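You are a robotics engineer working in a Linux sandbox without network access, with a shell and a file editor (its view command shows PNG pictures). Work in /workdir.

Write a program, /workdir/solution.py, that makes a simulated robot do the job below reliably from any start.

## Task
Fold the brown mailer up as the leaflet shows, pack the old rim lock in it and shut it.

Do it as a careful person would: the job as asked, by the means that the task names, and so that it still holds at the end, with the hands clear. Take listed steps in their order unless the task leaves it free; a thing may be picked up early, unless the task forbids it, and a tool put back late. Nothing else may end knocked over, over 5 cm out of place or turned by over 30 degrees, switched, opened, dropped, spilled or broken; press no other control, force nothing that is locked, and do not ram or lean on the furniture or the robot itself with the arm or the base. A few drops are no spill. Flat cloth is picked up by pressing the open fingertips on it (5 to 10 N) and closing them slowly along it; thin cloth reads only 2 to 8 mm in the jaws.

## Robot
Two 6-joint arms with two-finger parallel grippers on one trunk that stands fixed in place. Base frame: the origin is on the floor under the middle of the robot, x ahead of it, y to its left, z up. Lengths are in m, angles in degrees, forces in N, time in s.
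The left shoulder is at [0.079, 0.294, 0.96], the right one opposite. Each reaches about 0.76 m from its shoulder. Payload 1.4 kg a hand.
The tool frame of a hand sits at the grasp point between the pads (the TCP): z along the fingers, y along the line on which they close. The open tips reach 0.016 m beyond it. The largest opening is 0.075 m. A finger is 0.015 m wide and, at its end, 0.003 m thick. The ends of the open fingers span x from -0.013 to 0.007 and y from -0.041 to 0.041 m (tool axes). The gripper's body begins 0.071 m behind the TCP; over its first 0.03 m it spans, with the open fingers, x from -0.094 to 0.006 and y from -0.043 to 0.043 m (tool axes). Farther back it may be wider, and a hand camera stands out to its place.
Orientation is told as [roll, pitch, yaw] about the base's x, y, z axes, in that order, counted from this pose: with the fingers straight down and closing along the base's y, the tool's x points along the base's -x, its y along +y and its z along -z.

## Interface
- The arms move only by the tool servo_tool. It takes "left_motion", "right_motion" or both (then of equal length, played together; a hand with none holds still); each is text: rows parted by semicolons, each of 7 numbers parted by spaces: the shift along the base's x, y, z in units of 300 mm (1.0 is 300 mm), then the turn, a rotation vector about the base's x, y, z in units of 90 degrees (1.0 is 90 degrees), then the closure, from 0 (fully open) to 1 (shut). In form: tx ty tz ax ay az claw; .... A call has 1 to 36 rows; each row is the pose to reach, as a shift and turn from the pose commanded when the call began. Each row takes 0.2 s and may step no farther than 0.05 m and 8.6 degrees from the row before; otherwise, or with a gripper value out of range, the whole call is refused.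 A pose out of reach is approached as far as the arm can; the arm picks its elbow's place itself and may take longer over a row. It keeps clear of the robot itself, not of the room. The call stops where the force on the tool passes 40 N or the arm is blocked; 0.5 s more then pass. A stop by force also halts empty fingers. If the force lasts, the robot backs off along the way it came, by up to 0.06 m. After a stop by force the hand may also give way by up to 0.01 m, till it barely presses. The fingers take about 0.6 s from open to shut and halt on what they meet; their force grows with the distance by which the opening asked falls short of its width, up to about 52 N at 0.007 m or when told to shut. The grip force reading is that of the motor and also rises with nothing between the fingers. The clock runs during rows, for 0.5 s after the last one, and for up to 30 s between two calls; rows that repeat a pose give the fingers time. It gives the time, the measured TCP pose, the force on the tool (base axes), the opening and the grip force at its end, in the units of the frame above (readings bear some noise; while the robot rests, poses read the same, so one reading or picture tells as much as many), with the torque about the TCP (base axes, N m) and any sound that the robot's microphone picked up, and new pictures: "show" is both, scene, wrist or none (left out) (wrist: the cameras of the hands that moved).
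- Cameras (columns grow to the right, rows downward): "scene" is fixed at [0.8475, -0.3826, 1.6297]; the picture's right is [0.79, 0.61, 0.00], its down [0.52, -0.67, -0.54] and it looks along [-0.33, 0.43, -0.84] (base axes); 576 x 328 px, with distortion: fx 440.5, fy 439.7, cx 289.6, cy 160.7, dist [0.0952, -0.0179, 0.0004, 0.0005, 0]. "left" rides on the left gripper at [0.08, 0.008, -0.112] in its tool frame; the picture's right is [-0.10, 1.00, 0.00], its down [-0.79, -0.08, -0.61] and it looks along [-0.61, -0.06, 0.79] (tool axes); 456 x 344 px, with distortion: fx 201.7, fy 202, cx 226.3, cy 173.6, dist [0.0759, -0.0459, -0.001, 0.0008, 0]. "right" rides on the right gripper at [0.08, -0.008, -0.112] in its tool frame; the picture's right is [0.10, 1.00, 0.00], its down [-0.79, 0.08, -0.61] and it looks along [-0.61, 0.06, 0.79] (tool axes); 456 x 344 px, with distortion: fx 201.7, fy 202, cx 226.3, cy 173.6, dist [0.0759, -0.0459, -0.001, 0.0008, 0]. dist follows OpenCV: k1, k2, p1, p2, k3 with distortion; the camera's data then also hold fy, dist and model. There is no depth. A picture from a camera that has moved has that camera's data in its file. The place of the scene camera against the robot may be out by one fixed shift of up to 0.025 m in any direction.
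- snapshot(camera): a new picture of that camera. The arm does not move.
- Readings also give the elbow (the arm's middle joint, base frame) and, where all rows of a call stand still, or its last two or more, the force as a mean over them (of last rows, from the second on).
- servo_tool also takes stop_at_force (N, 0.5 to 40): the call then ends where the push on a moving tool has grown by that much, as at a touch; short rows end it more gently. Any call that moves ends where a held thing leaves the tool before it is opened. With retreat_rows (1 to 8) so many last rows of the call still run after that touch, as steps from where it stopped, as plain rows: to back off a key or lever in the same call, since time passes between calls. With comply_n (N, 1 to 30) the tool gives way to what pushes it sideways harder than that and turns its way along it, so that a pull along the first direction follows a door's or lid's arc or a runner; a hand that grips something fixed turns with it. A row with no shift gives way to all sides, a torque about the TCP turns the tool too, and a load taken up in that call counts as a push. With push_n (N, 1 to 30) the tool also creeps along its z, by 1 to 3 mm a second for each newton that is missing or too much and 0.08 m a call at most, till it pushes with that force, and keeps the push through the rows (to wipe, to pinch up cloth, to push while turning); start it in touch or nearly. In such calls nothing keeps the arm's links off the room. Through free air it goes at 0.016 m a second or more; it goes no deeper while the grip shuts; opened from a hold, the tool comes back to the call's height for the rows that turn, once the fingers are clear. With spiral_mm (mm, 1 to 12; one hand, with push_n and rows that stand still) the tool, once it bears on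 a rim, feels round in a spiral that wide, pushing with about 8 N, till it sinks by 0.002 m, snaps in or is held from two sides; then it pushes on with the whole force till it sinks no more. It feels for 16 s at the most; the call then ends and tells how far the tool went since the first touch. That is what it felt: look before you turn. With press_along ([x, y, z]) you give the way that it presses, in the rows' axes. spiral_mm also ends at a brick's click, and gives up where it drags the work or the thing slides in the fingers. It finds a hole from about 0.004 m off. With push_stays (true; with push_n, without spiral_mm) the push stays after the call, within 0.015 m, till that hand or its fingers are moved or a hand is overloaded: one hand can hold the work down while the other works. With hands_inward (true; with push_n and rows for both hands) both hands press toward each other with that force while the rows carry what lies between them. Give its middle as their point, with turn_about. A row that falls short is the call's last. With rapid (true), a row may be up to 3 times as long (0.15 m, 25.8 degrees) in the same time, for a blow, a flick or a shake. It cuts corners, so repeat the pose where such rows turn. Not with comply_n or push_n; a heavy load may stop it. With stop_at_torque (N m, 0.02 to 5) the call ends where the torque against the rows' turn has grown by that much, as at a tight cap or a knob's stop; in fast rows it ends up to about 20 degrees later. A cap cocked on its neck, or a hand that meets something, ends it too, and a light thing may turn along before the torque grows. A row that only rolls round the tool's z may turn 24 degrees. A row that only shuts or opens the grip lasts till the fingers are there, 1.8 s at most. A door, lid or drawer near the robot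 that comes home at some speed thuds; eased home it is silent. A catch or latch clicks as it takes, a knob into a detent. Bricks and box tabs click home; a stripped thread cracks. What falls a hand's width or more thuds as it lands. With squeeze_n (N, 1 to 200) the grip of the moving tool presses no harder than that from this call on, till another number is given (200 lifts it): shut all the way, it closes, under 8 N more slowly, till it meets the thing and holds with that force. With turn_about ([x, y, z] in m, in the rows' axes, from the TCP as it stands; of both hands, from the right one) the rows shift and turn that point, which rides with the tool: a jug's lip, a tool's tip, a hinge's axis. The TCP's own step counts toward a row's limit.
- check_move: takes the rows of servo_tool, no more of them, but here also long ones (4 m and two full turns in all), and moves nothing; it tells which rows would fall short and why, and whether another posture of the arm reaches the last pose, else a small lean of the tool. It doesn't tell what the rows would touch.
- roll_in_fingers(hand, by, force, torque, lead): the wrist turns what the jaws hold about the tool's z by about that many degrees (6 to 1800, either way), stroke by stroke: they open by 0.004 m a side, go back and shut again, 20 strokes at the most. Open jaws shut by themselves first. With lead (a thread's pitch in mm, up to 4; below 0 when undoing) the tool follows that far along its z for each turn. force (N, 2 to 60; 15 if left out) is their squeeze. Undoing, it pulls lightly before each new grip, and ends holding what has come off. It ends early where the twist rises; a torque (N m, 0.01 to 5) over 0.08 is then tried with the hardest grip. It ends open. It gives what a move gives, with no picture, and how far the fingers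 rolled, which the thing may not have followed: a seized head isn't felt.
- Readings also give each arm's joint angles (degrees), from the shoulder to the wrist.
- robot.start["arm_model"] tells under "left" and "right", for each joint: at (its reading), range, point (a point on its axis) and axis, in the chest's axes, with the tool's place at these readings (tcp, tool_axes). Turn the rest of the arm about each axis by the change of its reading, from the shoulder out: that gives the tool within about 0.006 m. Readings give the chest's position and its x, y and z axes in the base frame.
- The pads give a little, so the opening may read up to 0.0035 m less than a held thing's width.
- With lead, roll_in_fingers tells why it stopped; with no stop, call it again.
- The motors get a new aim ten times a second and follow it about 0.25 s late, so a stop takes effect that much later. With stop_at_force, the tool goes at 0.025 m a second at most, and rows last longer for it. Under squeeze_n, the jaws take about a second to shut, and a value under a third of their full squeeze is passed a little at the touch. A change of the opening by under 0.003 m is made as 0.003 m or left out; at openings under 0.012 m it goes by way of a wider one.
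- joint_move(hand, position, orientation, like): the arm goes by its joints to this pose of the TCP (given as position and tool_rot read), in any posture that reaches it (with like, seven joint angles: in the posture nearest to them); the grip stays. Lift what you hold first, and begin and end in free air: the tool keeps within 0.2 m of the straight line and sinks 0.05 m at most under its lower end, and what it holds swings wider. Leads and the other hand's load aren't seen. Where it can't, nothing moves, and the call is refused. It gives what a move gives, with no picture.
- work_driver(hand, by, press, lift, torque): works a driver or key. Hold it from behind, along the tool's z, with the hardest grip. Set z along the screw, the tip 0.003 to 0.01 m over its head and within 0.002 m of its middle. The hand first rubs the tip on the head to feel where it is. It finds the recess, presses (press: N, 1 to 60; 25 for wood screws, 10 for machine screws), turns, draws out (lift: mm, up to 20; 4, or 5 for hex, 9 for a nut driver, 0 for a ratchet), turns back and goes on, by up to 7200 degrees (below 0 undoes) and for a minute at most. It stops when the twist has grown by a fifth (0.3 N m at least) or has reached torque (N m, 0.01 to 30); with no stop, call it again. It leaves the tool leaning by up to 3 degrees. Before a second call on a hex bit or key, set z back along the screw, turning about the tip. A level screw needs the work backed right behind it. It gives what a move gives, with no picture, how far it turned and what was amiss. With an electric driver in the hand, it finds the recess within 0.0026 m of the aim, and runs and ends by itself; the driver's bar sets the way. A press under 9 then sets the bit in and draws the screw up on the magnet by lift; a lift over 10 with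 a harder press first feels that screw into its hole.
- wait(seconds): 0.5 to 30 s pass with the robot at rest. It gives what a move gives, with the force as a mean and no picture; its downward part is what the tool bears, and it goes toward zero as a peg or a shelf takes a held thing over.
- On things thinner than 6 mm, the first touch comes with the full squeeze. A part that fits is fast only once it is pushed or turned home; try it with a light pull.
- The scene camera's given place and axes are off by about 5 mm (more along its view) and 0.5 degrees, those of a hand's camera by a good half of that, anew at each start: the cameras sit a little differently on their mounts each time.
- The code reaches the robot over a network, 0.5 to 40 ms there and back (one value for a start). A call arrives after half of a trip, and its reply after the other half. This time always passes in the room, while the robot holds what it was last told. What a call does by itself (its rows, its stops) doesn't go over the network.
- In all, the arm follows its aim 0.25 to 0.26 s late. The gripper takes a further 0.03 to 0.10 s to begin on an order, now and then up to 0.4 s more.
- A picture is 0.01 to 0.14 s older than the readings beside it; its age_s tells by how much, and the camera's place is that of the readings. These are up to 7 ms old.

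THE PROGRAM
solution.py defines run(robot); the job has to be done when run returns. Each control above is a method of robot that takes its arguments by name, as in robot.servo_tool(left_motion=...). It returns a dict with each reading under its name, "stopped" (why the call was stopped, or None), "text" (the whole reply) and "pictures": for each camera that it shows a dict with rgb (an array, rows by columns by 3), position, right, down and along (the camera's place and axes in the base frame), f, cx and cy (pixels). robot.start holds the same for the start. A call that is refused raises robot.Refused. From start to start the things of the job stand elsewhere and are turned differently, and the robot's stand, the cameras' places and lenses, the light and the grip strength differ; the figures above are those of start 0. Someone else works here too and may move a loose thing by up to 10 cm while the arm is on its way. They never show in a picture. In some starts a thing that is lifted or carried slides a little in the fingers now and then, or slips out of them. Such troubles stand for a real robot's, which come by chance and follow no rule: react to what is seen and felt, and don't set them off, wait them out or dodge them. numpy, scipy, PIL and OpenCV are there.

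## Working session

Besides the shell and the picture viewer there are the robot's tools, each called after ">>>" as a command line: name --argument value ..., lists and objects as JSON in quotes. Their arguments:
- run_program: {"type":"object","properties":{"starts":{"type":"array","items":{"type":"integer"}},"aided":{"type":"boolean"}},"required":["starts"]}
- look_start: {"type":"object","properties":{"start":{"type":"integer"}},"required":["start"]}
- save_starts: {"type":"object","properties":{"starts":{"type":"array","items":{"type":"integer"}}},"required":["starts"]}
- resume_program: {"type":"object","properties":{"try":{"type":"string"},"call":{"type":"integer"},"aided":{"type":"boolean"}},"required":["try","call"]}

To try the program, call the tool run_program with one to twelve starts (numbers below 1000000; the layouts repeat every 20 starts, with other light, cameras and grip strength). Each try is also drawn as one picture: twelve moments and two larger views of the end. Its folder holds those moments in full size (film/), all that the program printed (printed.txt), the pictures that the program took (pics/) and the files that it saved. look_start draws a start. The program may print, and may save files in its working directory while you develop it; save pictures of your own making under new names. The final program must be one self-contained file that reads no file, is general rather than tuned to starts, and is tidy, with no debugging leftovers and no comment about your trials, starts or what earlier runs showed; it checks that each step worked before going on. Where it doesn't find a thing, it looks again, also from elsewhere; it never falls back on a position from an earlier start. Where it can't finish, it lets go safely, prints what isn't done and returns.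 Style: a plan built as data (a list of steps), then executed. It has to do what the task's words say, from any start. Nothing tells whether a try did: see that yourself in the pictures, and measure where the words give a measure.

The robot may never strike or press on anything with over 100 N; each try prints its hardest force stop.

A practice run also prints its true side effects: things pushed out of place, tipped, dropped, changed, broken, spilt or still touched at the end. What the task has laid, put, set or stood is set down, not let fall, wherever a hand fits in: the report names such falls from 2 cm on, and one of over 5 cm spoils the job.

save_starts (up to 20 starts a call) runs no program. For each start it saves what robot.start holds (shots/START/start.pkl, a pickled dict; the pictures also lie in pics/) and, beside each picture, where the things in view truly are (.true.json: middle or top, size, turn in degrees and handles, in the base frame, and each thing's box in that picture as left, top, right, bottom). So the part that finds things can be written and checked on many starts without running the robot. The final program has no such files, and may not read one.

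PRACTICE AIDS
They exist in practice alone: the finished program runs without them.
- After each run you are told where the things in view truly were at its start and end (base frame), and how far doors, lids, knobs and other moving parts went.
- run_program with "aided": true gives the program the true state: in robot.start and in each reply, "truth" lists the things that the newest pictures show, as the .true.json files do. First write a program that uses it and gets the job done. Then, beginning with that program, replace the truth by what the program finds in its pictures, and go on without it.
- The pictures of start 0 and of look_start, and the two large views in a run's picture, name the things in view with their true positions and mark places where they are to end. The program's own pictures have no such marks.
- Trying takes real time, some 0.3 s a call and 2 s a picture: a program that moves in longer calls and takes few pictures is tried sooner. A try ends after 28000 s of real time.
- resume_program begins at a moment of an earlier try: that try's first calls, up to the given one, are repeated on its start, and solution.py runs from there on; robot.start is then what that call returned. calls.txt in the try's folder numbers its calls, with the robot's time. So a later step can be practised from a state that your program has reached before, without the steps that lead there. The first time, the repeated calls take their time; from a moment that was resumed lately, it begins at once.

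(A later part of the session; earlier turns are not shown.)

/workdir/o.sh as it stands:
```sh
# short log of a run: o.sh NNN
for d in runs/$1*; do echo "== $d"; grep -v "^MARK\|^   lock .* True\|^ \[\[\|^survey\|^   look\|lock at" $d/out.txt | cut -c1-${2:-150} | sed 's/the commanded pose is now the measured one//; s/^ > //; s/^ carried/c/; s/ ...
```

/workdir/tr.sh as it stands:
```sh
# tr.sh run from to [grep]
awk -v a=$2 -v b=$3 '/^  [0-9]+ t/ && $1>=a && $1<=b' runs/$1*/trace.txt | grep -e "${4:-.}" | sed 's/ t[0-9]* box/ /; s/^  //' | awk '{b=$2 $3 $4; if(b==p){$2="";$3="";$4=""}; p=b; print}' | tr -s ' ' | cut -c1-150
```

>>> run_program --starts '[28,69,71,73,81,83,84,85]' --aided true

```text
start 28: the program ran to its end; ended at 443 s after 296 calls; force stops 0; side effects: lock mailer on the floor; picture: runs/096_start28/film.png
truly, at the start (base frame, m): brown mailer middle [0.247, 0.28, 0.741], turned -25.0 degrees; old rim lock middle [0.545, 0.376, 0.75], turned -109.0 degrees; brown mailer inside top [0.248, 0.284, 0.743], turned -25.0 degrees; brown mailer back wall middle [0.278, 0.347, 0.741], turned to -0.0 degrees (shut 90.0, open 0.0); brown mailer left back ear middle [0.182, 0.391, 0.741], turned to 0.0 degrees (shut 90.0, open 0.0); brown mailer lid middle [0.309, 0.412, 0.741], turned to -0.0 degrees (shut 90.0, open 0.0); brown mailer left outer wall middle [0.145, 0.328, 0.741], turned to -0.0 degrees (shut 90.0, open 0.0); brown mailer left lid wing middle [0.224, 0.453, 0.741], turned to 0.0 degrees (shut 90.0, open 0.0); brown mailer left wall top middle [0.12, 0.34, 0.741], turned to -0.0 degrees (shut 90.0, open 0.0); brown mailer front wall middle [0.216, 0.214, 0.741], turned to 0.0 degrees (shut 90.0, open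 0.0); brown mailer left inner wall middle [0.096, 0.351, 0.741], turned to 0.0 degrees (shut 90.0, open 0.0); brown mailer right back ear middle [0.373, 0.3, 0.741], turned to 0.0 degrees (shut 90.0, open 0.0); brown mailer left front ear middle [0.12, 0.26, 0.741], turned to -0.0 degrees (shut 90.0, open 0.0); brown mailer tuck flap middle [0.338, 0.473, 0.741], turned to -0.0 degrees (shut 90.0, open 0.0); brown mailer right lid wing middle [0.394, 0.373, 0.741], turned to 0.0 degrees (shut 90.0, open 0.0); brown mailer right outer wall middle [0.349, 0.232, 0.741], turned to -0.0 degrees (shut 90.0, open 0.0)
truly, at the end (base frame, m): brown mailer middle [0.552, 0.106, 0.001], turned 6.0 degrees; old rim lock middle [0.707, 0.42, 0.75], turned -169.0 degrees; brown mailer inside top [0.551, 0.11, 0.003], turned 6.0 degrees; mailer leaflet middle [0.389, 0.668, 0.873], turned -18.0 degrees
truly, parts that move: brown mailer back wall turns from 90 (shut) to 0 (open) degrees: -0 at the start, -0 to 63.9 on the way, 38.3 at the end; brown mailer left back ear turns from 90 (shut) to 0 (open) degrees: 0 at the start, 0 to 0 on the way, 0 at the end; brown mailer lid turns from 90 (shut) to 0 (open) degrees: -0 at the start, -0.2 to 4.9 on the way, 0.2 at the end; brown mailer left outer wall turns from 90 (shut) to 0 (open) degrees: -0 at the start, -0 to 1.6 on the way, 0.3 at the end; brown mailer left lid wing turns from 90 (shut) to 0 (open) degrees: 0 at the start, 0 to 0.1 on the way, 0 at the end; brown mailer left wall top turns from 90 (shut) to 0 (open) degrees: -0 at the start, -1 to -0 on the way, -0.4 at the end; brown mailer front wall turns from 90 (shut) to 0 (open) degrees: 0 at the start, 0 to 117.6 on the way, 58 at the end; brown mailer left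 inner wall turns from 90 (shut) to 0 (open) degrees: 0 at the start, -1 to 0 on the way, -0.5 at the end
raise the back wall: the lock may be in the way
raise the back wall: no place to work within reach
raise the back wall: no place to work within reach
raise the back wall: no place to work within reach

start 69: the program ran to its end; ended at 1028 s after 720 calls; force stops 0; side effects: none; picture: runs/096_start69/film.png
truly, at the start (base frame, m): brown mailer middle [0.371, 0.319, 0.741], turned 46.0 degrees; old rim lock middle [0.599, 0.306, 0.75], turned 164.0 degrees; brown mailer inside top [0.368, 0.322, 0.743], turned 46.0 degrees; brown mailer back wall middle [0.318, 0.37, 0.741], turned to -0.0 degrees (shut 90.0, open 0.0); brown mailer lid middle [0.267, 0.421, 0.741], turned to -0.0 degrees (shut 90.0, open 0.0); brown mailer left back ear middle [0.245, 0.294, 0.741], turned to 0.0 degrees (shut 90.0, open 0.0); brown mailer left outer wall middle [0.292, 0.239, 0.741], turned to -0.0 degrees (shut 90.0, open 0.0); brown mailer right back ear middle [0.393, 0.445, 0.741], turned to 0.0 degrees (shut 90.0, open 0.0); brown mailer left lid wing middle [0.2, 0.354, 0.741], turned to 0.0 degrees (shut 90.0, open 0.0); brown mailer front wall middle [0.423, 0.268, 0.741], turned to 0.0 degrees (shut 90.0, open 0.0); brown mailer right outer wall middle [0.449, 0.399, 0.741], turned to -0.0 degrees (shut 90.0, open 0.0); brown mailer left wall top middle [0.273, 0.219, 0.741], turned to -0.0 degrees (shut 90.0, open 0.0); brown mailer right lid wing middle [0.332, 0.489, 0.741], turned to 0.0 degrees (shut 90.0, open 0.0); brown mailer left front ear middle [0.348, 0.193, 0.741], turned to -0.0 degrees (shut 90.0, open 0.0); brown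 mailer right wall top middle [0.468, 0.419, 0.741], turned to 0.0 degrees (shut 90.0, open 0.0); brown mailer tuck flap middle [0.218, 0.468, 0.741], turned to -0.0 degrees (shut 90.0, open 0.0)
truly, at the end (base frame, m): brown mailer inside top [0.375, 0.259, 0.743], turned -2.0 degrees; brown mailer lid middle [0.375, 0.256, 0.787], turned to 91.4 degrees (shut 90.0, open 0.0); brown mailer left wall top middle [0.29, 0.258, 0.789], turned to 92.9 degrees (shut 90.0, open 0.0); brown mailer right wall top middle [0.46, 0.252, 0.789], turned to 91.4 degrees (shut 90.0, open 0.0); brown mailer left inner wall middle [0.293, 0.258, 0.766], turned to 86.3 degrees (shut 90.0, open 0.0); brown mailer back wall middle [0.377, 0.304, 0.766], turned to 91.5 degrees (shut 90.0, open 0.0); brown mailer left outer wall middle [0.286, 0.258, 0.766], turned to 89.4 degrees (shut 90.0, open 0.0); brown mailer front wall middle [0.373, 0.205, 0.765], turned to 89.1 degrees (shut 90.0, open 0.0); brown mailer right lid wing middle [0.452, 0.253, 0.77], turned to 88.6 degrees (shut 90.0, open 0.0); brown mailer right inner wall middle [0.456, 0.252, 0.766], turned to 87.8 degrees (shut 90.0, open 0.0); brown mailer right outer wall middle [0.463, 0.252, 0.766], turned to 89.4 degrees (shut 90.0, open 0.0); mailer leaflet middle [0.241, 0.647, 0.873], turned -1.0 degrees
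truly, parts that move: brown mailer back wall turns from 90 (shut) to 0 (open) degrees: -0 at the start, -0 to 160.6 on the way, 91.5 at the end; brown mailer lid turns from 90 (shut) to 0 (open) degrees: -0 at the start, -40.1 to 91.4 on the way, 91.4 at the end; brown mailer left back ear turns from 90 (shut) to 0 (open) degrees: 0 at the start, -78.2 to 164.5 on the way, 89.4 at the end; brown mailer left outer wall turns from 90 (shut) to 0 (open) degrees: -0 at the start, -0 to 90 on the way, 89.4 at the end; brown mailer right back ear turns from 90 (shut) to 0 (open) degrees: 0 at the start, -78.2 to 153.3 on the way, 89.4 at the end; brown mailer left lid wing turns from 90 (shut) to 0 (open) degrees: 0 at the start, -1.5 to 141.7 on the way, 88.6 at the end; brown mailer front wall turns from 90 (shut) to 0 (open) degrees: 0 at the start, 0 to 101.2 on the way, 89.1 at the end; brown mailer right outer wall turns from 90 (shut) to 0 (open) degrees: -0 at the start, -0 to 90.5 on the way, 89.4 at the end
break the back crease: stopped in row 1 (right hand): the arm was blocked (hand on something outside); the commanded pose is now the measured one

start 71: the program ran to its end; ended at 1060 s after 717 calls; force stops 0; side effects: none; picture: runs/096_start71/film.png
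truly, at the start (base frame, m): brown mailer middle [0.407, 0.002, 0.741], turned -49.0 degrees; old rim lock middle [0.64, -0.132, 0.75], turned 96.0 degrees; brown mailer inside top [0.41, 0.005, 0.743], turned -49.0 degrees; brown mailer left wall top middle [0.315, 0.107, 0.741], turned to -0.0 degrees (shut 90.0, open 0.0); brown mailer left inner wall middle [0.298, 0.127, 0.741], turned to 0.0 degrees (shut 90.0, open 0.0); brown mailer left outer wall middle [0.333, 0.087, 0.741], turned to -0.0 degrees (shut 90.0, open 0.0); brown mailer left back ear middle [0.392, 0.129, 0.741], turned to 0.0 degrees (shut 90.0, open 0.0); brown mailer left front ear middle [0.283, 0.034, 0.741], turned to -0.0 degrees (shut 90.0, open 0.0); brown mailer left lid wing middle [0.455, 0.169, 0.741], turned to 0.0 degrees (shut 90.0, open 0.0); brown mailer back wall middle [0.463, 0.051, 0.741], turned to -0.0 degrees (shut 90.0, open 0.0); brown mailer front wall middle [0.353, -0.046, 0.741], turned to 0.0 degrees (shut 90.0, open 0.0); brown mailer lid middle [0.517, 0.098, 0.741], turned to -0.0 degrees (shut 90.0, open 0.0); brown mailer right front ear middle [0.423, -0.125, 0.741], turned to -0.0 degrees (shut 90.0, open 0.0); brown mailer tuck flap middle [0.568, 0.143, 0.741], turned to -0.0 degrees (shut 90.0, open 0.0); brown mailer right outer wall middle [0.482, -0.082, 0.741], turned to -0.0 degrees (shut 90.0, open 0.0); brown mailer right wall top middle [0.5, -0.103, 0.741], turned to 0.0 degrees (shut 90.0, open 0.0)
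truly, at the end (base frame, m): brown mailer middle [0.374, 0.098, 0.741], turned 69.0 degrees; brown mailer inside top [0.37, 0.1, 0.743], turned 69.0 degrees; brown mailer right wall top middle [0.404, 0.178, 0.789], turned to 92.6 degrees (shut 90.0, open 0.0); brown mailer right lid wing middle [0.401, 0.171, 0.77], turned to 88.9 degrees (shut 90.0, open 0.0); brown mailer right outer wall middle [0.406, 0.181, 0.766], turned to 89.4 degrees (shut 90.0, open 0.0); brown mailer right inner wall middle [0.403, 0.174, 0.766], turned to 86.6 degrees (shut 90.0, open 0.0); brown mailer lid middle [0.374, 0.098, 0.787], turned to 91.4 degrees (shut 90.0, open 0.0); brown mailer back wall middle [0.328, 0.116, 0.766], turned to 91.4 degrees (shut 90.0, open 0.0); brown mailer left wall top middle [0.344, 0.019, 0.789], turned to 89.3 degrees (shut 90.0, open 0.0); brown mailer tuck flap middle [0.418, 0.082, 0.764], turned to 88.0 degrees (shut 90.0, open 0.0); brown mailer front wall middle [0.421, 0.081, 0.765], turned to 89.1 degrees (shut 90.0, open 0.0); brown mailer left outer wall middle [0.343, 0.016, 0.766], turned to 89.4 degrees (shut 90.0, open 0.0); brown mailer left inner wall middle [0.345, 0.022, 0.766], turned to 89.9 degrees (shut 90.0, open 0.0); mailer leaflet middle [0.616, 0.404, 0.873], turned -42.0 degrees
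truly, parts that move: brown mailer left wall top turns from 90 (shut) to 0 (open) degrees: -0 at the start, -0 to 95.3 on the way, 89.3 at the end; brown mailer left inner wall turns from 90 (shut) to 0 (open) degrees: 0 at the start, 0 to 112.5 on the way, 89.9 at the end; brown mailer left outer wall turns from 90 (shut) to 0 (open) degrees: -0 at the start, -0 to 90.1 on the way, 89.4 at the end; brown mailer left back ear turns from 90 (shut) to 0 (open) degrees: 0 at the start, -65.6 to 160.8 on the way, 89.4 at the end; brown mailer left front ear turns from 90 (shut) to 0 (open) degrees: -0 at the start, -0 to 157.2 on the way, 89.4 at the end; brown mailer left lid wing turns from 90 (shut) to 0 (open) degrees: 0 at the start, -0.1 to 163.1 on the way, 97 at the end; brown mailer back wall turns from 90 (shut) to 0 (open) degrees: -0 at the start, -0 to 156.6 on the way, 91.4 at the end; brown mailer front wall turns from 90 (shut) to 0 (open) degrees: 0 at the start, 0 to 110.7 on the way, 89.1 at the end

start 73: the program ran to its end; ended at 1715 s after 1096 calls; force stops 0; side effects: none; picture: runs/096_start73/film.png
truly, at the start (base frame, m): brown mailer middle [0.495, 0.178, 0.741], turned -104.0 degrees; old rim lock middle [0.537, -0.188, 0.75], turned -57.0 degrees; brown mailer inside top [0.499, 0.177, 0.743], turned -104.0 degrees; brown mailer front wall middle [0.424, 0.196, 0.741], turned to 0.0 degrees (shut 90.0, open 0.0); brown mailer left front ear middle [0.451, 0.298, 0.741], turned to -0.0 degrees (shut 90.0, open 0.0); brown mailer right front ear middle [0.4, 0.093, 0.741], turned to -0.0 degrees (shut 90.0, open 0.0); brown mailer left outer wall middle [0.522, 0.287, 0.741], turned to -0.0 degrees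 (shut 90.0, open 0.0); brown mailer right outer wall middle [0.468, 0.069, 0.741], turned to -0.0 degrees (shut 90.0, open 0.0); brown mailer left wall top middle [0.529, 0.314, 0.741], turned to -0.0 degrees (shut 90.0, open 0.0); brown mailer right wall top middle [0.461, 0.042, 0.741], turned to 0.0 degrees (shut 90.0, open 0.0); brown mailer left inner wall middle [0.535, 0.34, 0.741], turned to 0.0 degrees (shut 90.0, open 0.0); brown mailer right inner wall middle [0.455, 0.017, 0.741], turned to 0.0 degrees (shut 90.0, open 0.0); brown mailer back wall middle [0.567, 0.16, 0.741], turned to -0.0 degrees (shut 90.0, open 0.0); brown mailer left back ear middle [0.591, 0.264, 0.741], turned to 0.0 degrees (shut 90.0, open 0.0); brown mailer right back ear middle [0.54, 0.058, 0.741], turned to 0.0 degrees (shut 90.0, open 0.0); brown mailer lid middle [0.636, 0.143, 0.741], turned to -0.0 degrees (shut 90.0, open 0.0)
truly, at the end (base frame, m): brown mailer inside top [0.465, 0.134, 0.743], turned 148.0 degrees; brown mailer right wall top middle [0.395, 0.182, 0.789], turned to 92.4 degrees (shut 90.0, open 0.0); brown mailer lid middle [0.467, 0.137, 0.787], turned to 91.4 degrees (shut 90.0, open 0.0); brown mailer right lid wing middle [0.401, 0.178, 0.77], turned to 88.6 degrees (shut 90.0, open 0.0); brown mailer right inner wall middle [0.398, 0.18, 0.766], turned to 86.8 degrees (shut 90.0, open 0.0); brown mailer right outer wall middle [0.392, 0.184, 0.766], turned to 89.4 degrees (shut 90.0, open 0.0); brown mailer back wall middle [0.441, 0.096, 0.766], turned to 91.4 degrees (shut 90.0, open 0.0); brown mailer tuck flap middle [0.492, 0.177, 0.764], turned to 88.1 degrees (shut 90.0, open 0.0); brown mailer front wall middle [0.493, 0.179, 0.765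], turned to 89.1 degrees (shut 90.0, open 0.0); brown mailer left wall top middle [0.539, 0.091, 0.789], turned to 90.4 degrees (shut 90.0, open 0.0); brown mailer left lid wing middle [0.532, 0.095, 0.77], turned to 88.6 degrees (shut 90.0, open 0.0); brown mailer left inner wall middle [0.536, 0.093, 0.766], turned to 88.8 degrees (shut 90.0, open 0.0); brown mailer left outer wall middle [0.542, 0.09, 0.766], turned to 89.4 degrees (shut 90.0, open 0.0)
truly, parts that move: brown mailer front wall turns from 90 (shut) to 0 (open) degrees: 0 at the start, -0.1 to 90.8 on the way, 89.1 at the end; brown mailer left front ear turns from 90 (shut) to 0 (open) degrees: -0 at the start, -0 to 156.5 on the way, 89.4 at the end; brown mailer right front ear turns from 90 (shut) to 0 (open) degrees: -0 at the start, -0 to 152.5 on the way, 89.4 at the end; brown mailer left outer wall turns from 90 (shut) to 0 (open) degrees: -0 at the start, -0 to 90 on the way, 89.4 at the end; brown mailer right outer wall turns from 90 (shut) to 0 (open) degrees: -0 at the start, -0 to 90.5 on the way, 89.4 at the end; brown mailer left wall top turns from 90 (shut) to 0 (open) degrees: -0 at the start, -0 to 95.1 on the way, 90.4 at the end; brown mailer right wall top turns from 90 (shut) to 0 (open) degrees: 0 at the start, 0 to 98.4 on the way, 92.4 at the end; brown mailer left inner wall turns from 90 (shut) to 0 (open) degrees: 0 at the start, 0 to 111.6 on the way, 88.8 at the end
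raise the front wall: stopped in row 1 (right hand): the arm was blocked (hand on something outside); the commanded pose is now the measured one
raise the front wall: stopped in row 1 (right hand): the arm was blocked (hand on something outside); the commanded pose is now the measured one
raise the front wall: stopped in row 1 (right hand): the arm was blocked (hand on something outside); the commanded pose is now the measured one

start 81: the program ran to its end; ended at 378 s after 240 calls; force stops 0; side effects: leg tube0 tipped; lock mailer on the floor; leg tube0 was pushed out of place; picture: runs/096_start81/film.png
truly, at the start (base frame, m): brown mailer middle [0.336, 0.317, 0.741], turned -9.0 degrees; old rim lock middle [0.599, 0.351, 0.75], turned -3.0 degrees; brown mailer inside top [0.336, 0.321, 0.743], turned -9.0 degrees; brown mailer left lid wing middle [0.265, 0.476, 0.741], turned to 0.0 degrees (shut 90.0, open 0.0); brown mailer lid middle [0.358, 0.461, 0.741], turned to -0.0 degrees (shut 90.0, open 0.0); brown mailer back wall middle [0.347, 0.39, 0.741], turned to -0.0 degrees (shut 90.0, open 0.0); brown mailer left back ear middle [0.242, 0.405, 0.741], turned to 0.0 degrees (shut 90.0, open 0.0); brown mailer tuck flap middle [0.368, 0.529, 0.741], turned to -0.0 degrees (shut 90.0, open 0.0); mailer leaflet middle [0.368, 0.658, 0.873], turned -4.0 degrees; brown mailer right lid wing middle [0.451, 0.448, 0.741], turned to 0.0 degrees (shut 90.0, open 0.0); brown mailer left outer wall middle [0.225, 0.334, 0.741], turned to -0.0 degrees (shut 90.0, open 0.0); brown mailer left wall top middle [0.198, 0.338, 0.741], turned to -0.0 degrees (shut 90.0, open 0.0); brown mailer right back ear middle [0.451, 0.373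, 0.741], turned to 0.0 degrees (shut 90.0, open 0.0); brown mailer left inner wall middle [0.171, 0.342, 0.741], turned to 0.0 degrees (shut 90.0, open 0.0); brown mailer right outer wall middle [0.447, 0.301, 0.741], turned to -0.0 degrees (shut 90.0, open 0.0); brown mailer front wall middle [0.325, 0.245, 0.741], turned to 0.0 degrees (shut 90.0, open 0.0)
truly, at the end (base frame, m): brown mailer middle [0.5, 0.174, 0.017], turned 0.0 degrees; old rim lock middle [0.4, 0.347, 0.75], turned -61.0 degrees; brown mailer inside top [0.5, 0.178, 0.02], turned 0.0 degrees
truly, parts that move: brown mailer left lid wing turns from 90 (shut) to 0 (open) degrees: 0 at the start, 0 to 0.1 on the way, 0.1 at the end; brown mailer lid turns from 90 (shut) to 0 (open) degrees: -0 at the start, -0 to 0.6 on the way, 0.2 at the end; brown mailer back wall turns from 90 (shut) to 0 (open) degrees: -0 at the start, -0 to 36.7 on the way, 14.5 at the end; brown mailer left back ear turns from 90 (shut) to 0 (open) degrees: 0 at the start, 0 to 0 on the way, 0 at the end; brown mailer tuck flap turns from 90 (shut) to 0 (open) degrees: -0 at the start, -0 to -0 on the way, -0 at the end; brown mailer right lid wing turns from 90 (shut) to 0 (open) degrees: 0 at the start, 0 to 0.1 on the way, 0.1 at the end; brown mailer left outer wall turns from 90 (shut) to 0 (open) degrees: -0 at the start, -0 to 1.5 on the way, 0.9 at the end; brown mailer left wall top turns from 90 (shut) to 0 (open) degrees: -0 at the start, -1 to -0 on the way, -0.8 at the end
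raise the back wall: the lock may be in the way
raise the back wall: no place to work within reach
raise the back wall: no place to work within reach
raise the back wall: no place to work within reach

start 83: the program ran to its end; ended at 1090 s after 748 calls; force stops 0; side effects: none; picture: runs/096_start83/film.png
truly, at the start (base frame, m): brown mailer middle [0.392, -0.008, 0.741], turned -16.0 degrees; old rim lock middle [0.588, -0.172, 0.75], turned 35.0 degrees; brown mailer inside top [0.393, -0.004, 0.743], turned -16.0 degrees; brown mailer left back ear middle [0.31, 0.09, 0.741], turned to 0.0 degrees (shut 90.0, open 0.0); brown mailer left wall top middle [0.258, 0.03, 0.741], turned to -0.0 degrees (shut 90.0, open 0.0); brown mailer left inner wall middle [0.232, 0.037, 0.741], turned to 0.0 degrees (shut 90.0, open 0.0); brown mailer left outer wall middle [0.284, 0.023, 0.741], turned to -0.0 degrees (shut 90.0, open 0.0); brown mailer left lid wing middle [0.341, 0.159, 0.741], turned to 0.0 degrees (shut 90.0, open 0.0); brown mailer left front ear middle [0.271, -0.048, 0.741], turned to -0.0 degrees (shut 90.0, open 0.0); brown mailer back wall middle [0.412, 0.063, 0.741], turned to -0.0 degrees (shut 90.0, open 0.0); brown mailer lid middle [0.432, 0.132, 0.741], turned to -0.0 degrees (shut 90.0, open 0.0); brown mailer front wall middle [0.373, -0.078, 0.741], turned to 0.0 degrees (shut 90.0, open 0.0); brown mailer tuck flap middle [0.45, 0.198, 0.741], turned to -0.0 degrees (shut 90.0, open 0.0); brown mailer right back ear middle [0.514, 0.033, 0.741], turned to 0.0 degrees (shut 90.0, open 0.0); brown mailer right lid wing middle [0.522, 0.108, 0.741], turned to 0.0 degrees (shut 90.0, open 0.0); brown mailer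 right outer wall middle [0.501, -0.038, 0.741], turned to -0.0 degrees (shut 90.0, open 0.0)
truly, at the end (base frame, m): brown mailer inside top [0.353, 0.052, 0.743], turned -122.0 degrees; brown mailer right wall top middle [0.305, -0.018, 0.789], turned to 90.9 degrees (shut 90.0, open 0.0); brown mailer right outer wall middle [0.303, -0.021, 0.766], turned to 89.4 degrees (shut 90.0, open 0.0); brown mailer right lid wing middle [0.309, -0.012, 0.77], turned to 88.6 degrees (shut 90.0, open 0.0); brown mailer right inner wall middle [0.307, -0.015, 0.766], turned to 88.3 degrees (shut 90.0, open 0.0); brown mailer lid middle [0.35, 0.053, 0.787], turned to 91.5 degrees (shut 90.0, open 0.0); brown mailer front wall middle [0.308, 0.08, 0.765], turned to 89.2 degrees (shut 90.0, open 0.0); brown mailer tuck flap middle [0.31, 0.078, 0.764], turned to 87.9 degrees (shut 90.0, open 0.0); brown mailer left wall top middle [0.395, 0.126, 0.789], turned to 93.1 degrees (shut 90.0, open 0.0); brown mailer back wall middle [0.391, 0.028, 0.766], turned to 91.3 degrees (shut 90.0, open 0.0); brown mailer left inner wall middle [0.393, 0.123, 0.766], turned to 86.0 degrees (shut 90.0, open 0.0); brown mailer left outer wall middle [0.397, 0.129, 0.766], turned to 89.4 degrees (shut 90.0, open 0.0)
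truly, parts that move: brown mailer left back ear turns from 90 (shut) to 0 (open) degrees: 0 at the start, -77.3 to 151.8 on the way, 89.4 at the end; brown mailer left wall top turns from 90 (shut) to 0 (open) degrees: -0 at the start, -0 to 98.1 on the way, 93.1 at the end; brown mailer left inner wall turns from 90 (shut) to 0 (open) degrees: 0 at the start, 0 to 112 on the way, 86 at the end; brown mailer left outer wall turns from 90 (shut) to 0 (open) degrees: -0 at the start, -2.5 to 90.2 on the way, 89.4 at the end; brown mailer left lid wing turns from 90 (shut) to 0 (open) degrees: 0 at the start, -1.7 to 161.3 on the way, 95.4 at the end; brown mailer left front ear turns from 90 (shut) to 0 (open) degrees: -0 at the start, -0 to 159.5 on the way, 89.4 at the end; brown mailer back wall turns from 90 (shut) to 0 (open) degrees: -0 at the start, -0 to 160.2 on the way, 91.3 at the end; brown mailer lid turns from 90 (shut) to 0 (open) degrees: -0 at the start, -43.8 to 91.5 on the way, 91.5 at the end
fold the left back ear in: the card did not give way

start 84: the program ran to its end; ended at 1144 s after 760 calls; force stops 0; side effects: none; picture: runs/096_start84/film.png
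truly, at the start (base frame, m): brown mailer middle [0.292, 0.089, 0.741], turned -10.0 degrees; old rim lock middle [0.548, -0.125, 0.75], turned 168.0 degrees; brown mailer inside top [0.292, 0.093, 0.743], turned -10.0 degrees; brown mailer back wall middle [0.304, 0.162, 0.741], turned to -0.0 degrees (shut 90.0, open 0.0); brown mailer lid middle [0.316, 0.232, 0.741], turned to -0.0 degrees (shut 90.0, open 0.0); brown mailer left back ear middle [0.199, 0.178, 0.741], turned to 0.0 degrees (shut 90.0, open 0.0); brown mailer right back ear middle [0.408, 0.142, 0.741], turned to 0.0 degrees (shut 90.0, open 0.0); brown mailer left lid wing middle [0.224, 0.249, 0.741], turned to 0.0 degrees (shut 90.0, open 0.0); brown mailer left outer wall middle [0.181, 0.108, 0.741], turned to -0.0 degrees (shut 90.0, open 0.0); brown mailer right lid wing middle [0.409, 0.217, 0.741], turned to 0.0 degrees (shut 90.0, open 0.0); brown mailer right outer wall middle [0.402, 0.07, 0.741], turned to -0.0 degrees (shut 90.0, open 0.0); brown mailer front wall middle [0.279, 0.017, 0.741], turned to 0.0 degrees (shut 90.0, open 0.0); brown mailer left wall top middle [0.154, 0.113, 0.741], turned to -0.0 degrees (shut 90.0, open 0.0); brown mailer tuck flap middle [0.328, 0.3, 0.741], turned to -0.0 degrees (shut 90.0, open 0.0); brown mailer right wall top middle [0.429, 0.065, 0.741], turned to 0.0 degrees (shut 90.0, open 0.0); brown mailer left front ear middle [0.175, 0.036, 0.741], turned to -0.0 degrees (shut 90.0, open 0.0)
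truly, at the end (base frame, m): brown mailer middle [0.43, 0.15, 0.741], turned 58.0 degrees; brown mailer inside top [0.427, 0.152, 0.743], turned 58.0 degrees; brown mailer right wall top middle [0.476, 0.222, 0.789], turned to 93.8 degrees (shut 90.0, open 0.0); brown mailer lid middle [0.43, 0.15, 0.787], turned to 91.3 degrees (shut 90.0, open 0.0); brown mailer right lid wing middle [0.472, 0.216, 0.77], turned to 88.6 degrees (shut 90.0, open 0.0); brown mailer right inner wall middle [0.474, 0.219, 0.766], turned to 85.4 degrees (shut 90.0, open 0.0); brown mailer right outer wall middle [0.478, 0.225, 0.766], turned to 89.4 degrees (shut 90.0, open 0.0); brown mailer back wall middle [0.389, 0.176, 0.766], turned to 91.5 degrees (shut 90.0, open 0.0); brown mailer front wall middle [0.473, 0.123, 0.765], turned to 89.0 degrees (shut 90.0, open 0.0); brown mailer tuck flap middle [0.47, 0.125, 0.764], turned to 88.1 degrees (shut 90.0, open 0.0); mailer leaflet middle [0.592, 0.34, 0.873], turned -51.0 degrees; brown mailer left wall top middle [0.385, 0.078, 0.789], turned to 94.0 degrees (shut 90.0, open 0.0); brown mailer left inner wall middle [0.387, 0.081, 0.766], turned to 85.1 degrees (shut 90.0, open 0.0); brown mailer left outer wall middle [0.383, 0.075, 0.766], turned to 89.4 degrees (shut 90.0, open 0.0)
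truly, parts that move: brown mailer back wall turns from 90 (shut) to 0 (open) degrees: -0 at the start, -0 to 160.5 on the way, 91.5 at the end; brown mailer lid turns from 90 (shut) to 0 (open) degrees: -0 at the start, -41 to 91.3 on the way, 91.3 at the end; brown mailer left back ear turns from 90 (shut) to 0 (open) degrees: 0 at the start, -78 to 157.4 on the way, 89.4 at the end; brown mailer right back ear turns from 90 (shut) to 0 (open) degrees: 0 at the start, -78 to 148.6 on the way, 89.4 at the end; brown mailer left lid wing turns from 90 (shut) to 0 (open) degrees: 0 at the start, -1.4 to 143.7 on the way, 88.6 at the end; brown mailer left outer wall turns from 90 (shut) to 0 (open) degrees: -0 at the start, -0 to 90.2 on the way, 89.4 at the end; brown mailer right lid wing turns from 90 (shut) to 0 (open) degrees: 0 at the start, -0.2 to 141.3 on the way, 88.6 at the end; brown mailer right outer wall turns from 90 (shut) to 0 (open) degrees: -0 at the start, -0 to 90.5 on the way, 89.4 at the end

start 85: the program ran to its end; ended at 1017 s after 696 calls; force stops 0; side effects: none; picture: runs/096_start85/film.png
truly, at the start (base frame, m): brown mailer middle [0.281, 0.072, 0.741], turned -9.0 degrees; old rim lock middle [0.527, -0.156, 0.75], turned -155.0 degrees; brown mailer inside top [0.281, 0.076, 0.743], turned -9.0 degrees; brown mailer right lid wing middle [0.396, 0.203, 0.741], turned to 0.0 degrees (shut 90.0, open 0.0); brown mailer right back ear middle [0.396, 0.128, 0.741], turned to 0.0 degrees (shut 90.0, open 0.0); brown mailer lid middle [0.303, 0.216, 0.741], turned to -0.0 degrees (shut 90.0, open 0.0); brown mailer back wall middle [0.292, 0.145, 0.741], turned to -0.0 degrees (shut 90.0, open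 0.0); brown mailer tuck flap middle [0.313, 0.283, 0.741], turned to -0.0 degrees (shut 90.0, open 0.0); brown mailer right outer wall middle [0.392, 0.055, 0.741], turned to -0.0 degrees (shut 90.0, open 0.0); brown mailer right wall top middle [0.419, 0.051, 0.741], turned to 0.0 degrees (shut 90.0, open 0.0); brown mailer left lid wing middle [0.21, 0.231, 0.741], turned to 0.0 degrees (shut 90.0, open 0.0); brown mailer right inner wall middle [0.445, 0.047, 0.741], turned to 0.0 degrees (shut 90.0, open 0.0); brown mailer left back ear middle [0.187, 0.159, 0.741], turned to 0.0 degrees (shut 90.0, open 0.0); brown mailer right front ear middle [0.375, -0.015, 0.741], turned to -0.0 degrees (shut 90.0, open 0.0); brown mailer front wall middle [0.27, 0.0, 0.741], turned to 0.0 degrees (shut 90.0, open 0.0); brown mailer left outer wall middle [0.17, 0.089, 0.741], turned to -0.0 degrees (shut 90.0, open 0.0)
truly, at the end (base frame, m): brown mailer middle [0.374, 0.112, 0.741], turned -133.0 degrees; brown mailer inside top [0.377, 0.109, 0.743], turned -133.0 degrees; brown mailer lid middle [0.374, 0.111, 0.787], turned to 91.4 degrees (shut 90.0, open 0.0); brown mailer right wall top middle [0.315, 0.05, 0.79], turned to 84.4 degrees (shut 90.0, open 0.0); brown mailer front wall middle [0.337, 0.146, 0.765], turned to 89.1 degrees (shut 90.0, open 0.0); brown mailer tuck flap middle [0.339, 0.144, 0.764], turned to 88.1 degrees (shut 90.0, open 0.0); brown mailer right lid wing middle [0.322, 0.057, 0.77], turned to 96.2 degrees (shut 90.0, open 0.0); brown mailer right inner wall middle [0.318, 0.052, 0.767], turned to 94.7 degrees (shut 90.0, open 0.0); brown mailer right outer wall middle [0.313, 0.047, 0.766], turned to 89.4 degrees (shut 90.0, open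 0.0); brown mailer left wall top middle [0.432, 0.174, 0.789], turned to 93.9 degrees (shut 90.0, open 0.0); brown mailer back wall middle [0.409, 0.078, 0.766], turned to 91.4 degrees (shut 90.0, open 0.0); brown mailer left inner wall middle [0.43, 0.171, 0.766], turned to 85.2 degrees (shut 90.0, open 0.0); brown mailer left outer wall middle [0.434, 0.176, 0.766], turned to 89.4 degrees (shut 90.0, open 0.0); mailer leaflet middle [0.611, 0.327, 0.873], turned -45.0 degrees
truly, parts that move: brown mailer right lid wing turns from 90 (shut) to 0 (open) degrees: 0 at the start, -1.7 to 161.9 on the way, 96.2 at the end; brown mailer right back ear turns from 90 (shut) to 0 (open) degrees: 0 at the start, -78.3 to 160.3 on the way, 89.4 at the end; brown mailer lid turns from 90 (shut) to 0 (open) degrees: -0 at the start, -43.1 to 91.4 on the way, 91.4 at the end; brown mailer back wall turns from 90 (shut) to 0 (open) degrees: -0 at the start, -0 to 160.6 on the way, 91.4 at the end; brown mailer tuck flap turns from 90 (shut) to 0 (open) degrees: -0 at the start, -0 to 127.6 on the way, 88.1 at the end; brown mailer right outer wall turns from 90 (shut) to 0 (open) degrees: -0 at the start, -0 to 90.3 on the way, 89.4 at the end; brown mailer right wall top turns from 90 (shut) to 0 (open) degrees: 0 at the start, 0 to 92.7 on the way, 84.4 at the end; brown mailer left lid wing turns from 90 (shut) to 0 (open) degrees: 0 at the start, -0.1 to 152.1 on the way, 89.7 at the end
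```

```bash
cd /workdir; for s in 28 81; do bash o.sh 096_start$s 120; done; grep -n "MARK" runs/096_start28/out.txt runs/096_start81/out.txt | cut -d: -f3 | tr '\n' ';'
```

```text
== runs/096_start28
c left(0 160 3)+right(0 0 3) 1 to(260 280 -25) miss(-1 2 -1); c left(0 0 3) 4 to(310 232 -26) miss(0 -4 1); crease: right m25 5/3; front wall: right m25 3/3; TROUBLE 145 the lock may be in the way; c left(25 -54 15) 8 to(399 205 11) miss(3 2 -1); c left(25 -54 15) 1 to(416 207 14) miss(2 -2 0); back wall: left m12 18/6; 246 thud, thud; TROUBLE 270 no place to work within reach; TROUBLE 278 no place to work within reach; 281 left : row 6 (row 6: joint 4 at its end (1 is at the shoulder);  short by 0.015 m and 0.0 d (-24 12 0 103 88 50 -; TROUBLE 290 no place to work within reach; 293 left : row 6 (row 6: joint 4 at its end (1 is at the shoulder);  short by 0.014 m and 0.0 d (-22 16 0 97 87 50 -4; END t443 real730 ['back wall', 'left back ear in'] fr58 ba38 li0 tu1 lfe0 lbe0 lo0 lt-0 li-0 lw0 rfe1; 
== runs/096_start81
c left(0 0 3) 4 to(335 220 -9) miss(4 -13 1); crease: right m25 0/3; front wall: right m25 0/3; c left(25 -54 15) 6 to(425 204 14) miss(-1 -2 1); back wall: left m10 18/6; 140 thud; TROUBLE 183 the lock may be in the way; TROUBLE 214 no place to work within reach; TROUBLE 225 no place to work within reach; 228 left : row 6 (row 6: joint 4 at its end (1 is at the shoulder);  short by 0.016 m and 0.0 d (-6 5 0 91 88 58 -63); 229 left : row 2 (row 2: joint 4 at its end (1 is at the shoulder);  short by 0.009 m and 2.0 d (-5 4 0 88 88 60 -65); TROUBLE 238 no place to work within reach; END t378 real582 ['back wall', 'left back ear in'] fr60 ba14 li0 tu-0 lfe0 lbe0 lo1 lt-1 li-1 lw0 rfe; 
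MARK 0 t0 stage 0;MARK 23 t55 stage 1;MARK 101 t178 stage 2;MARK 142 t228 stage 3;MARK 147 t238 stage 0;MARK 173 t266 stage 3;MARK 264 t397 stage 3;MARK 272 t411 stage 3;MARK 284 t426 stage 3;MARK 0 t0 stage 0;MARK 24 t64 stage 1;MARK 66 t138 stage 2;MARK 107 t187 stage 3;MARK 177 t296 stage 3;MARK 185 t310 stage 0;MARK 208 t333 stage 3;MARK 219 t348 stage 3;MARK 232 t366 stage 3;
```

```bash
cd /workdir; bash tr.sh 096_start81 107 165 | cut -c1-130; grep "look 1[0-7]" runs/096_start81/trace.txt; head -4 runs/096_start81/out.txt | cut -c1-150; grep -A1 survey runs/096_start81/out.txt
```

```text
111 (340 209 -8) |r(-48 -173 221) e(-2 -2 -2) w75 
112 |l(23 -54 90) e(1 -1 0) w75
116 (339 207 -8) |l(22 -52 14) e(0 0 -1) w75 tilt=3
117 (339 208 -8) |l(22 -53 14) e(0 0 -1) w75 tilt=9
118 (338 206 -7) |l(20 -50 12) e(-2 1 -3) w2 fr=84 tilt=4
119 |l(20 -50 12) e(-2 1 -3) w2
120 (426 199 15) |l(22 -46 18) e(-3 3 -1) w2 fr=81 tilt=8
121 (424 200 15) |l(23 -46 15) e(-1 1 -2) w2 
122 (424 201 15) |l(22 -46 15) e(-1 3 -2) w74 fr=66 tilt=11
123 (424 202 15) |l(26 -50 88) e(0 3 -2) w74 tilt=15
124 |l(-88 19 228) e(-1 0 -1) w74
128 |l(-144 47 283) e(-1 1 0) w74
129 |r(-31 -15 94) e(0 2 1) w0
133 (425 200 15) |r(-33 -13 16) e(-2 1 1) w0 tilt=1
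134 |r(-35 -17 -3) e(-4 -3 -6) w0 fr=60
135 |l(-31 270 110) e(0 1 0) w0
139 |l(-30 261 12) e(0 0 -1) w0
140 (500 174 0) |l(-133 125 153) e(-9 36 113) w0 |r(-138 -57 -86) e(-36 -61 -89) w0 tilt=18
141 |l(-122 75 49) e(2 -14 9) w0 |r(-139 -50 -84) e(-37 -54 -87) w0
142 |l(-122 79 46) e(2 -9 7) w0
143 |l(-121 84 44) e(3 -5 5) w0
144 |l(-122 87 43) e(2 -2 3) w0
145 |l(-122 88 42) e(2 0 3) w0
146 |l(-124 88 42) e(0 0 2) w0
147 |l(-119 67 45) e(1 -4 -1) w0 |r(-140 -49 -83) e(-38 -53 -86) w0
148 |l(-118 68 45) e(1 -3 -1) w0
149 |l(-118 68 45) e(1 -2 -1) w0
150 |l(-117 51 40) e(-2 -4 -4) w0 |r(-139 -49 -83) e(-37 -53 -86) w0
151 |l(-116 52 41) e(-1 -3 -3) w0
152 |l(-116 52 41) e(-1 -3 -3) w0
153 |l(-115 53 41) e(0 -1 -3) w0
154 |l(-115 53 42) e(0 -2 -2) w0
155 |l(-110 41 36) e(2 -1 -1) w0 |r(-140 -48 -83) e(-38 -53 -86) w0
156 |l(-111 34 22) e(-2 2 -5) w0 |r(-140 -52 -84) e(-38 -56 -87) w0
157 |l(-111 34 22) e(-2 2 -5) w0
158 |l(-111 33 22) e(-2 1 -5) w0
159 |l(-111 33 22) e(-2 1 -5) w0
160 |l(-111 32 23) e(-2 0 -4) w0
161 |l(-110 31 24) e(-1 -1 -3) w0
162 |l(-110 31 24) e(-1 -2 -3) w0
163 |l(-108 31 26) e(1 -1 -1) w0
164 |l(-112 31 10) e(-4 5 -4) w0 |r(-140 -54 -85) e(-38 -58 -88) w0
165 |l(-109 29 11) e(-1 3 -3) w0
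   look 14 err(-3 4 1) cov1.00 
   look 107 err(-3 1 0) cov1.00 
   look 115 err(-3 1 0) cov1.00 
   look 127 err(-1 1 0) cov1.00 
   look 132 err(-1 2 0) cov1.00 
   look 138 err(-1 1 0) cov1.00 
   look 177 err(-186 -58 0) cov0.99 tilt -0/18
MARK 0 t0 stage 0
   lock 3 True cov0.64 (-5 4 1)
    4 lock at (599 351 750) -3.0
   lock 24 True cov0.66 (-5 1 1)
```

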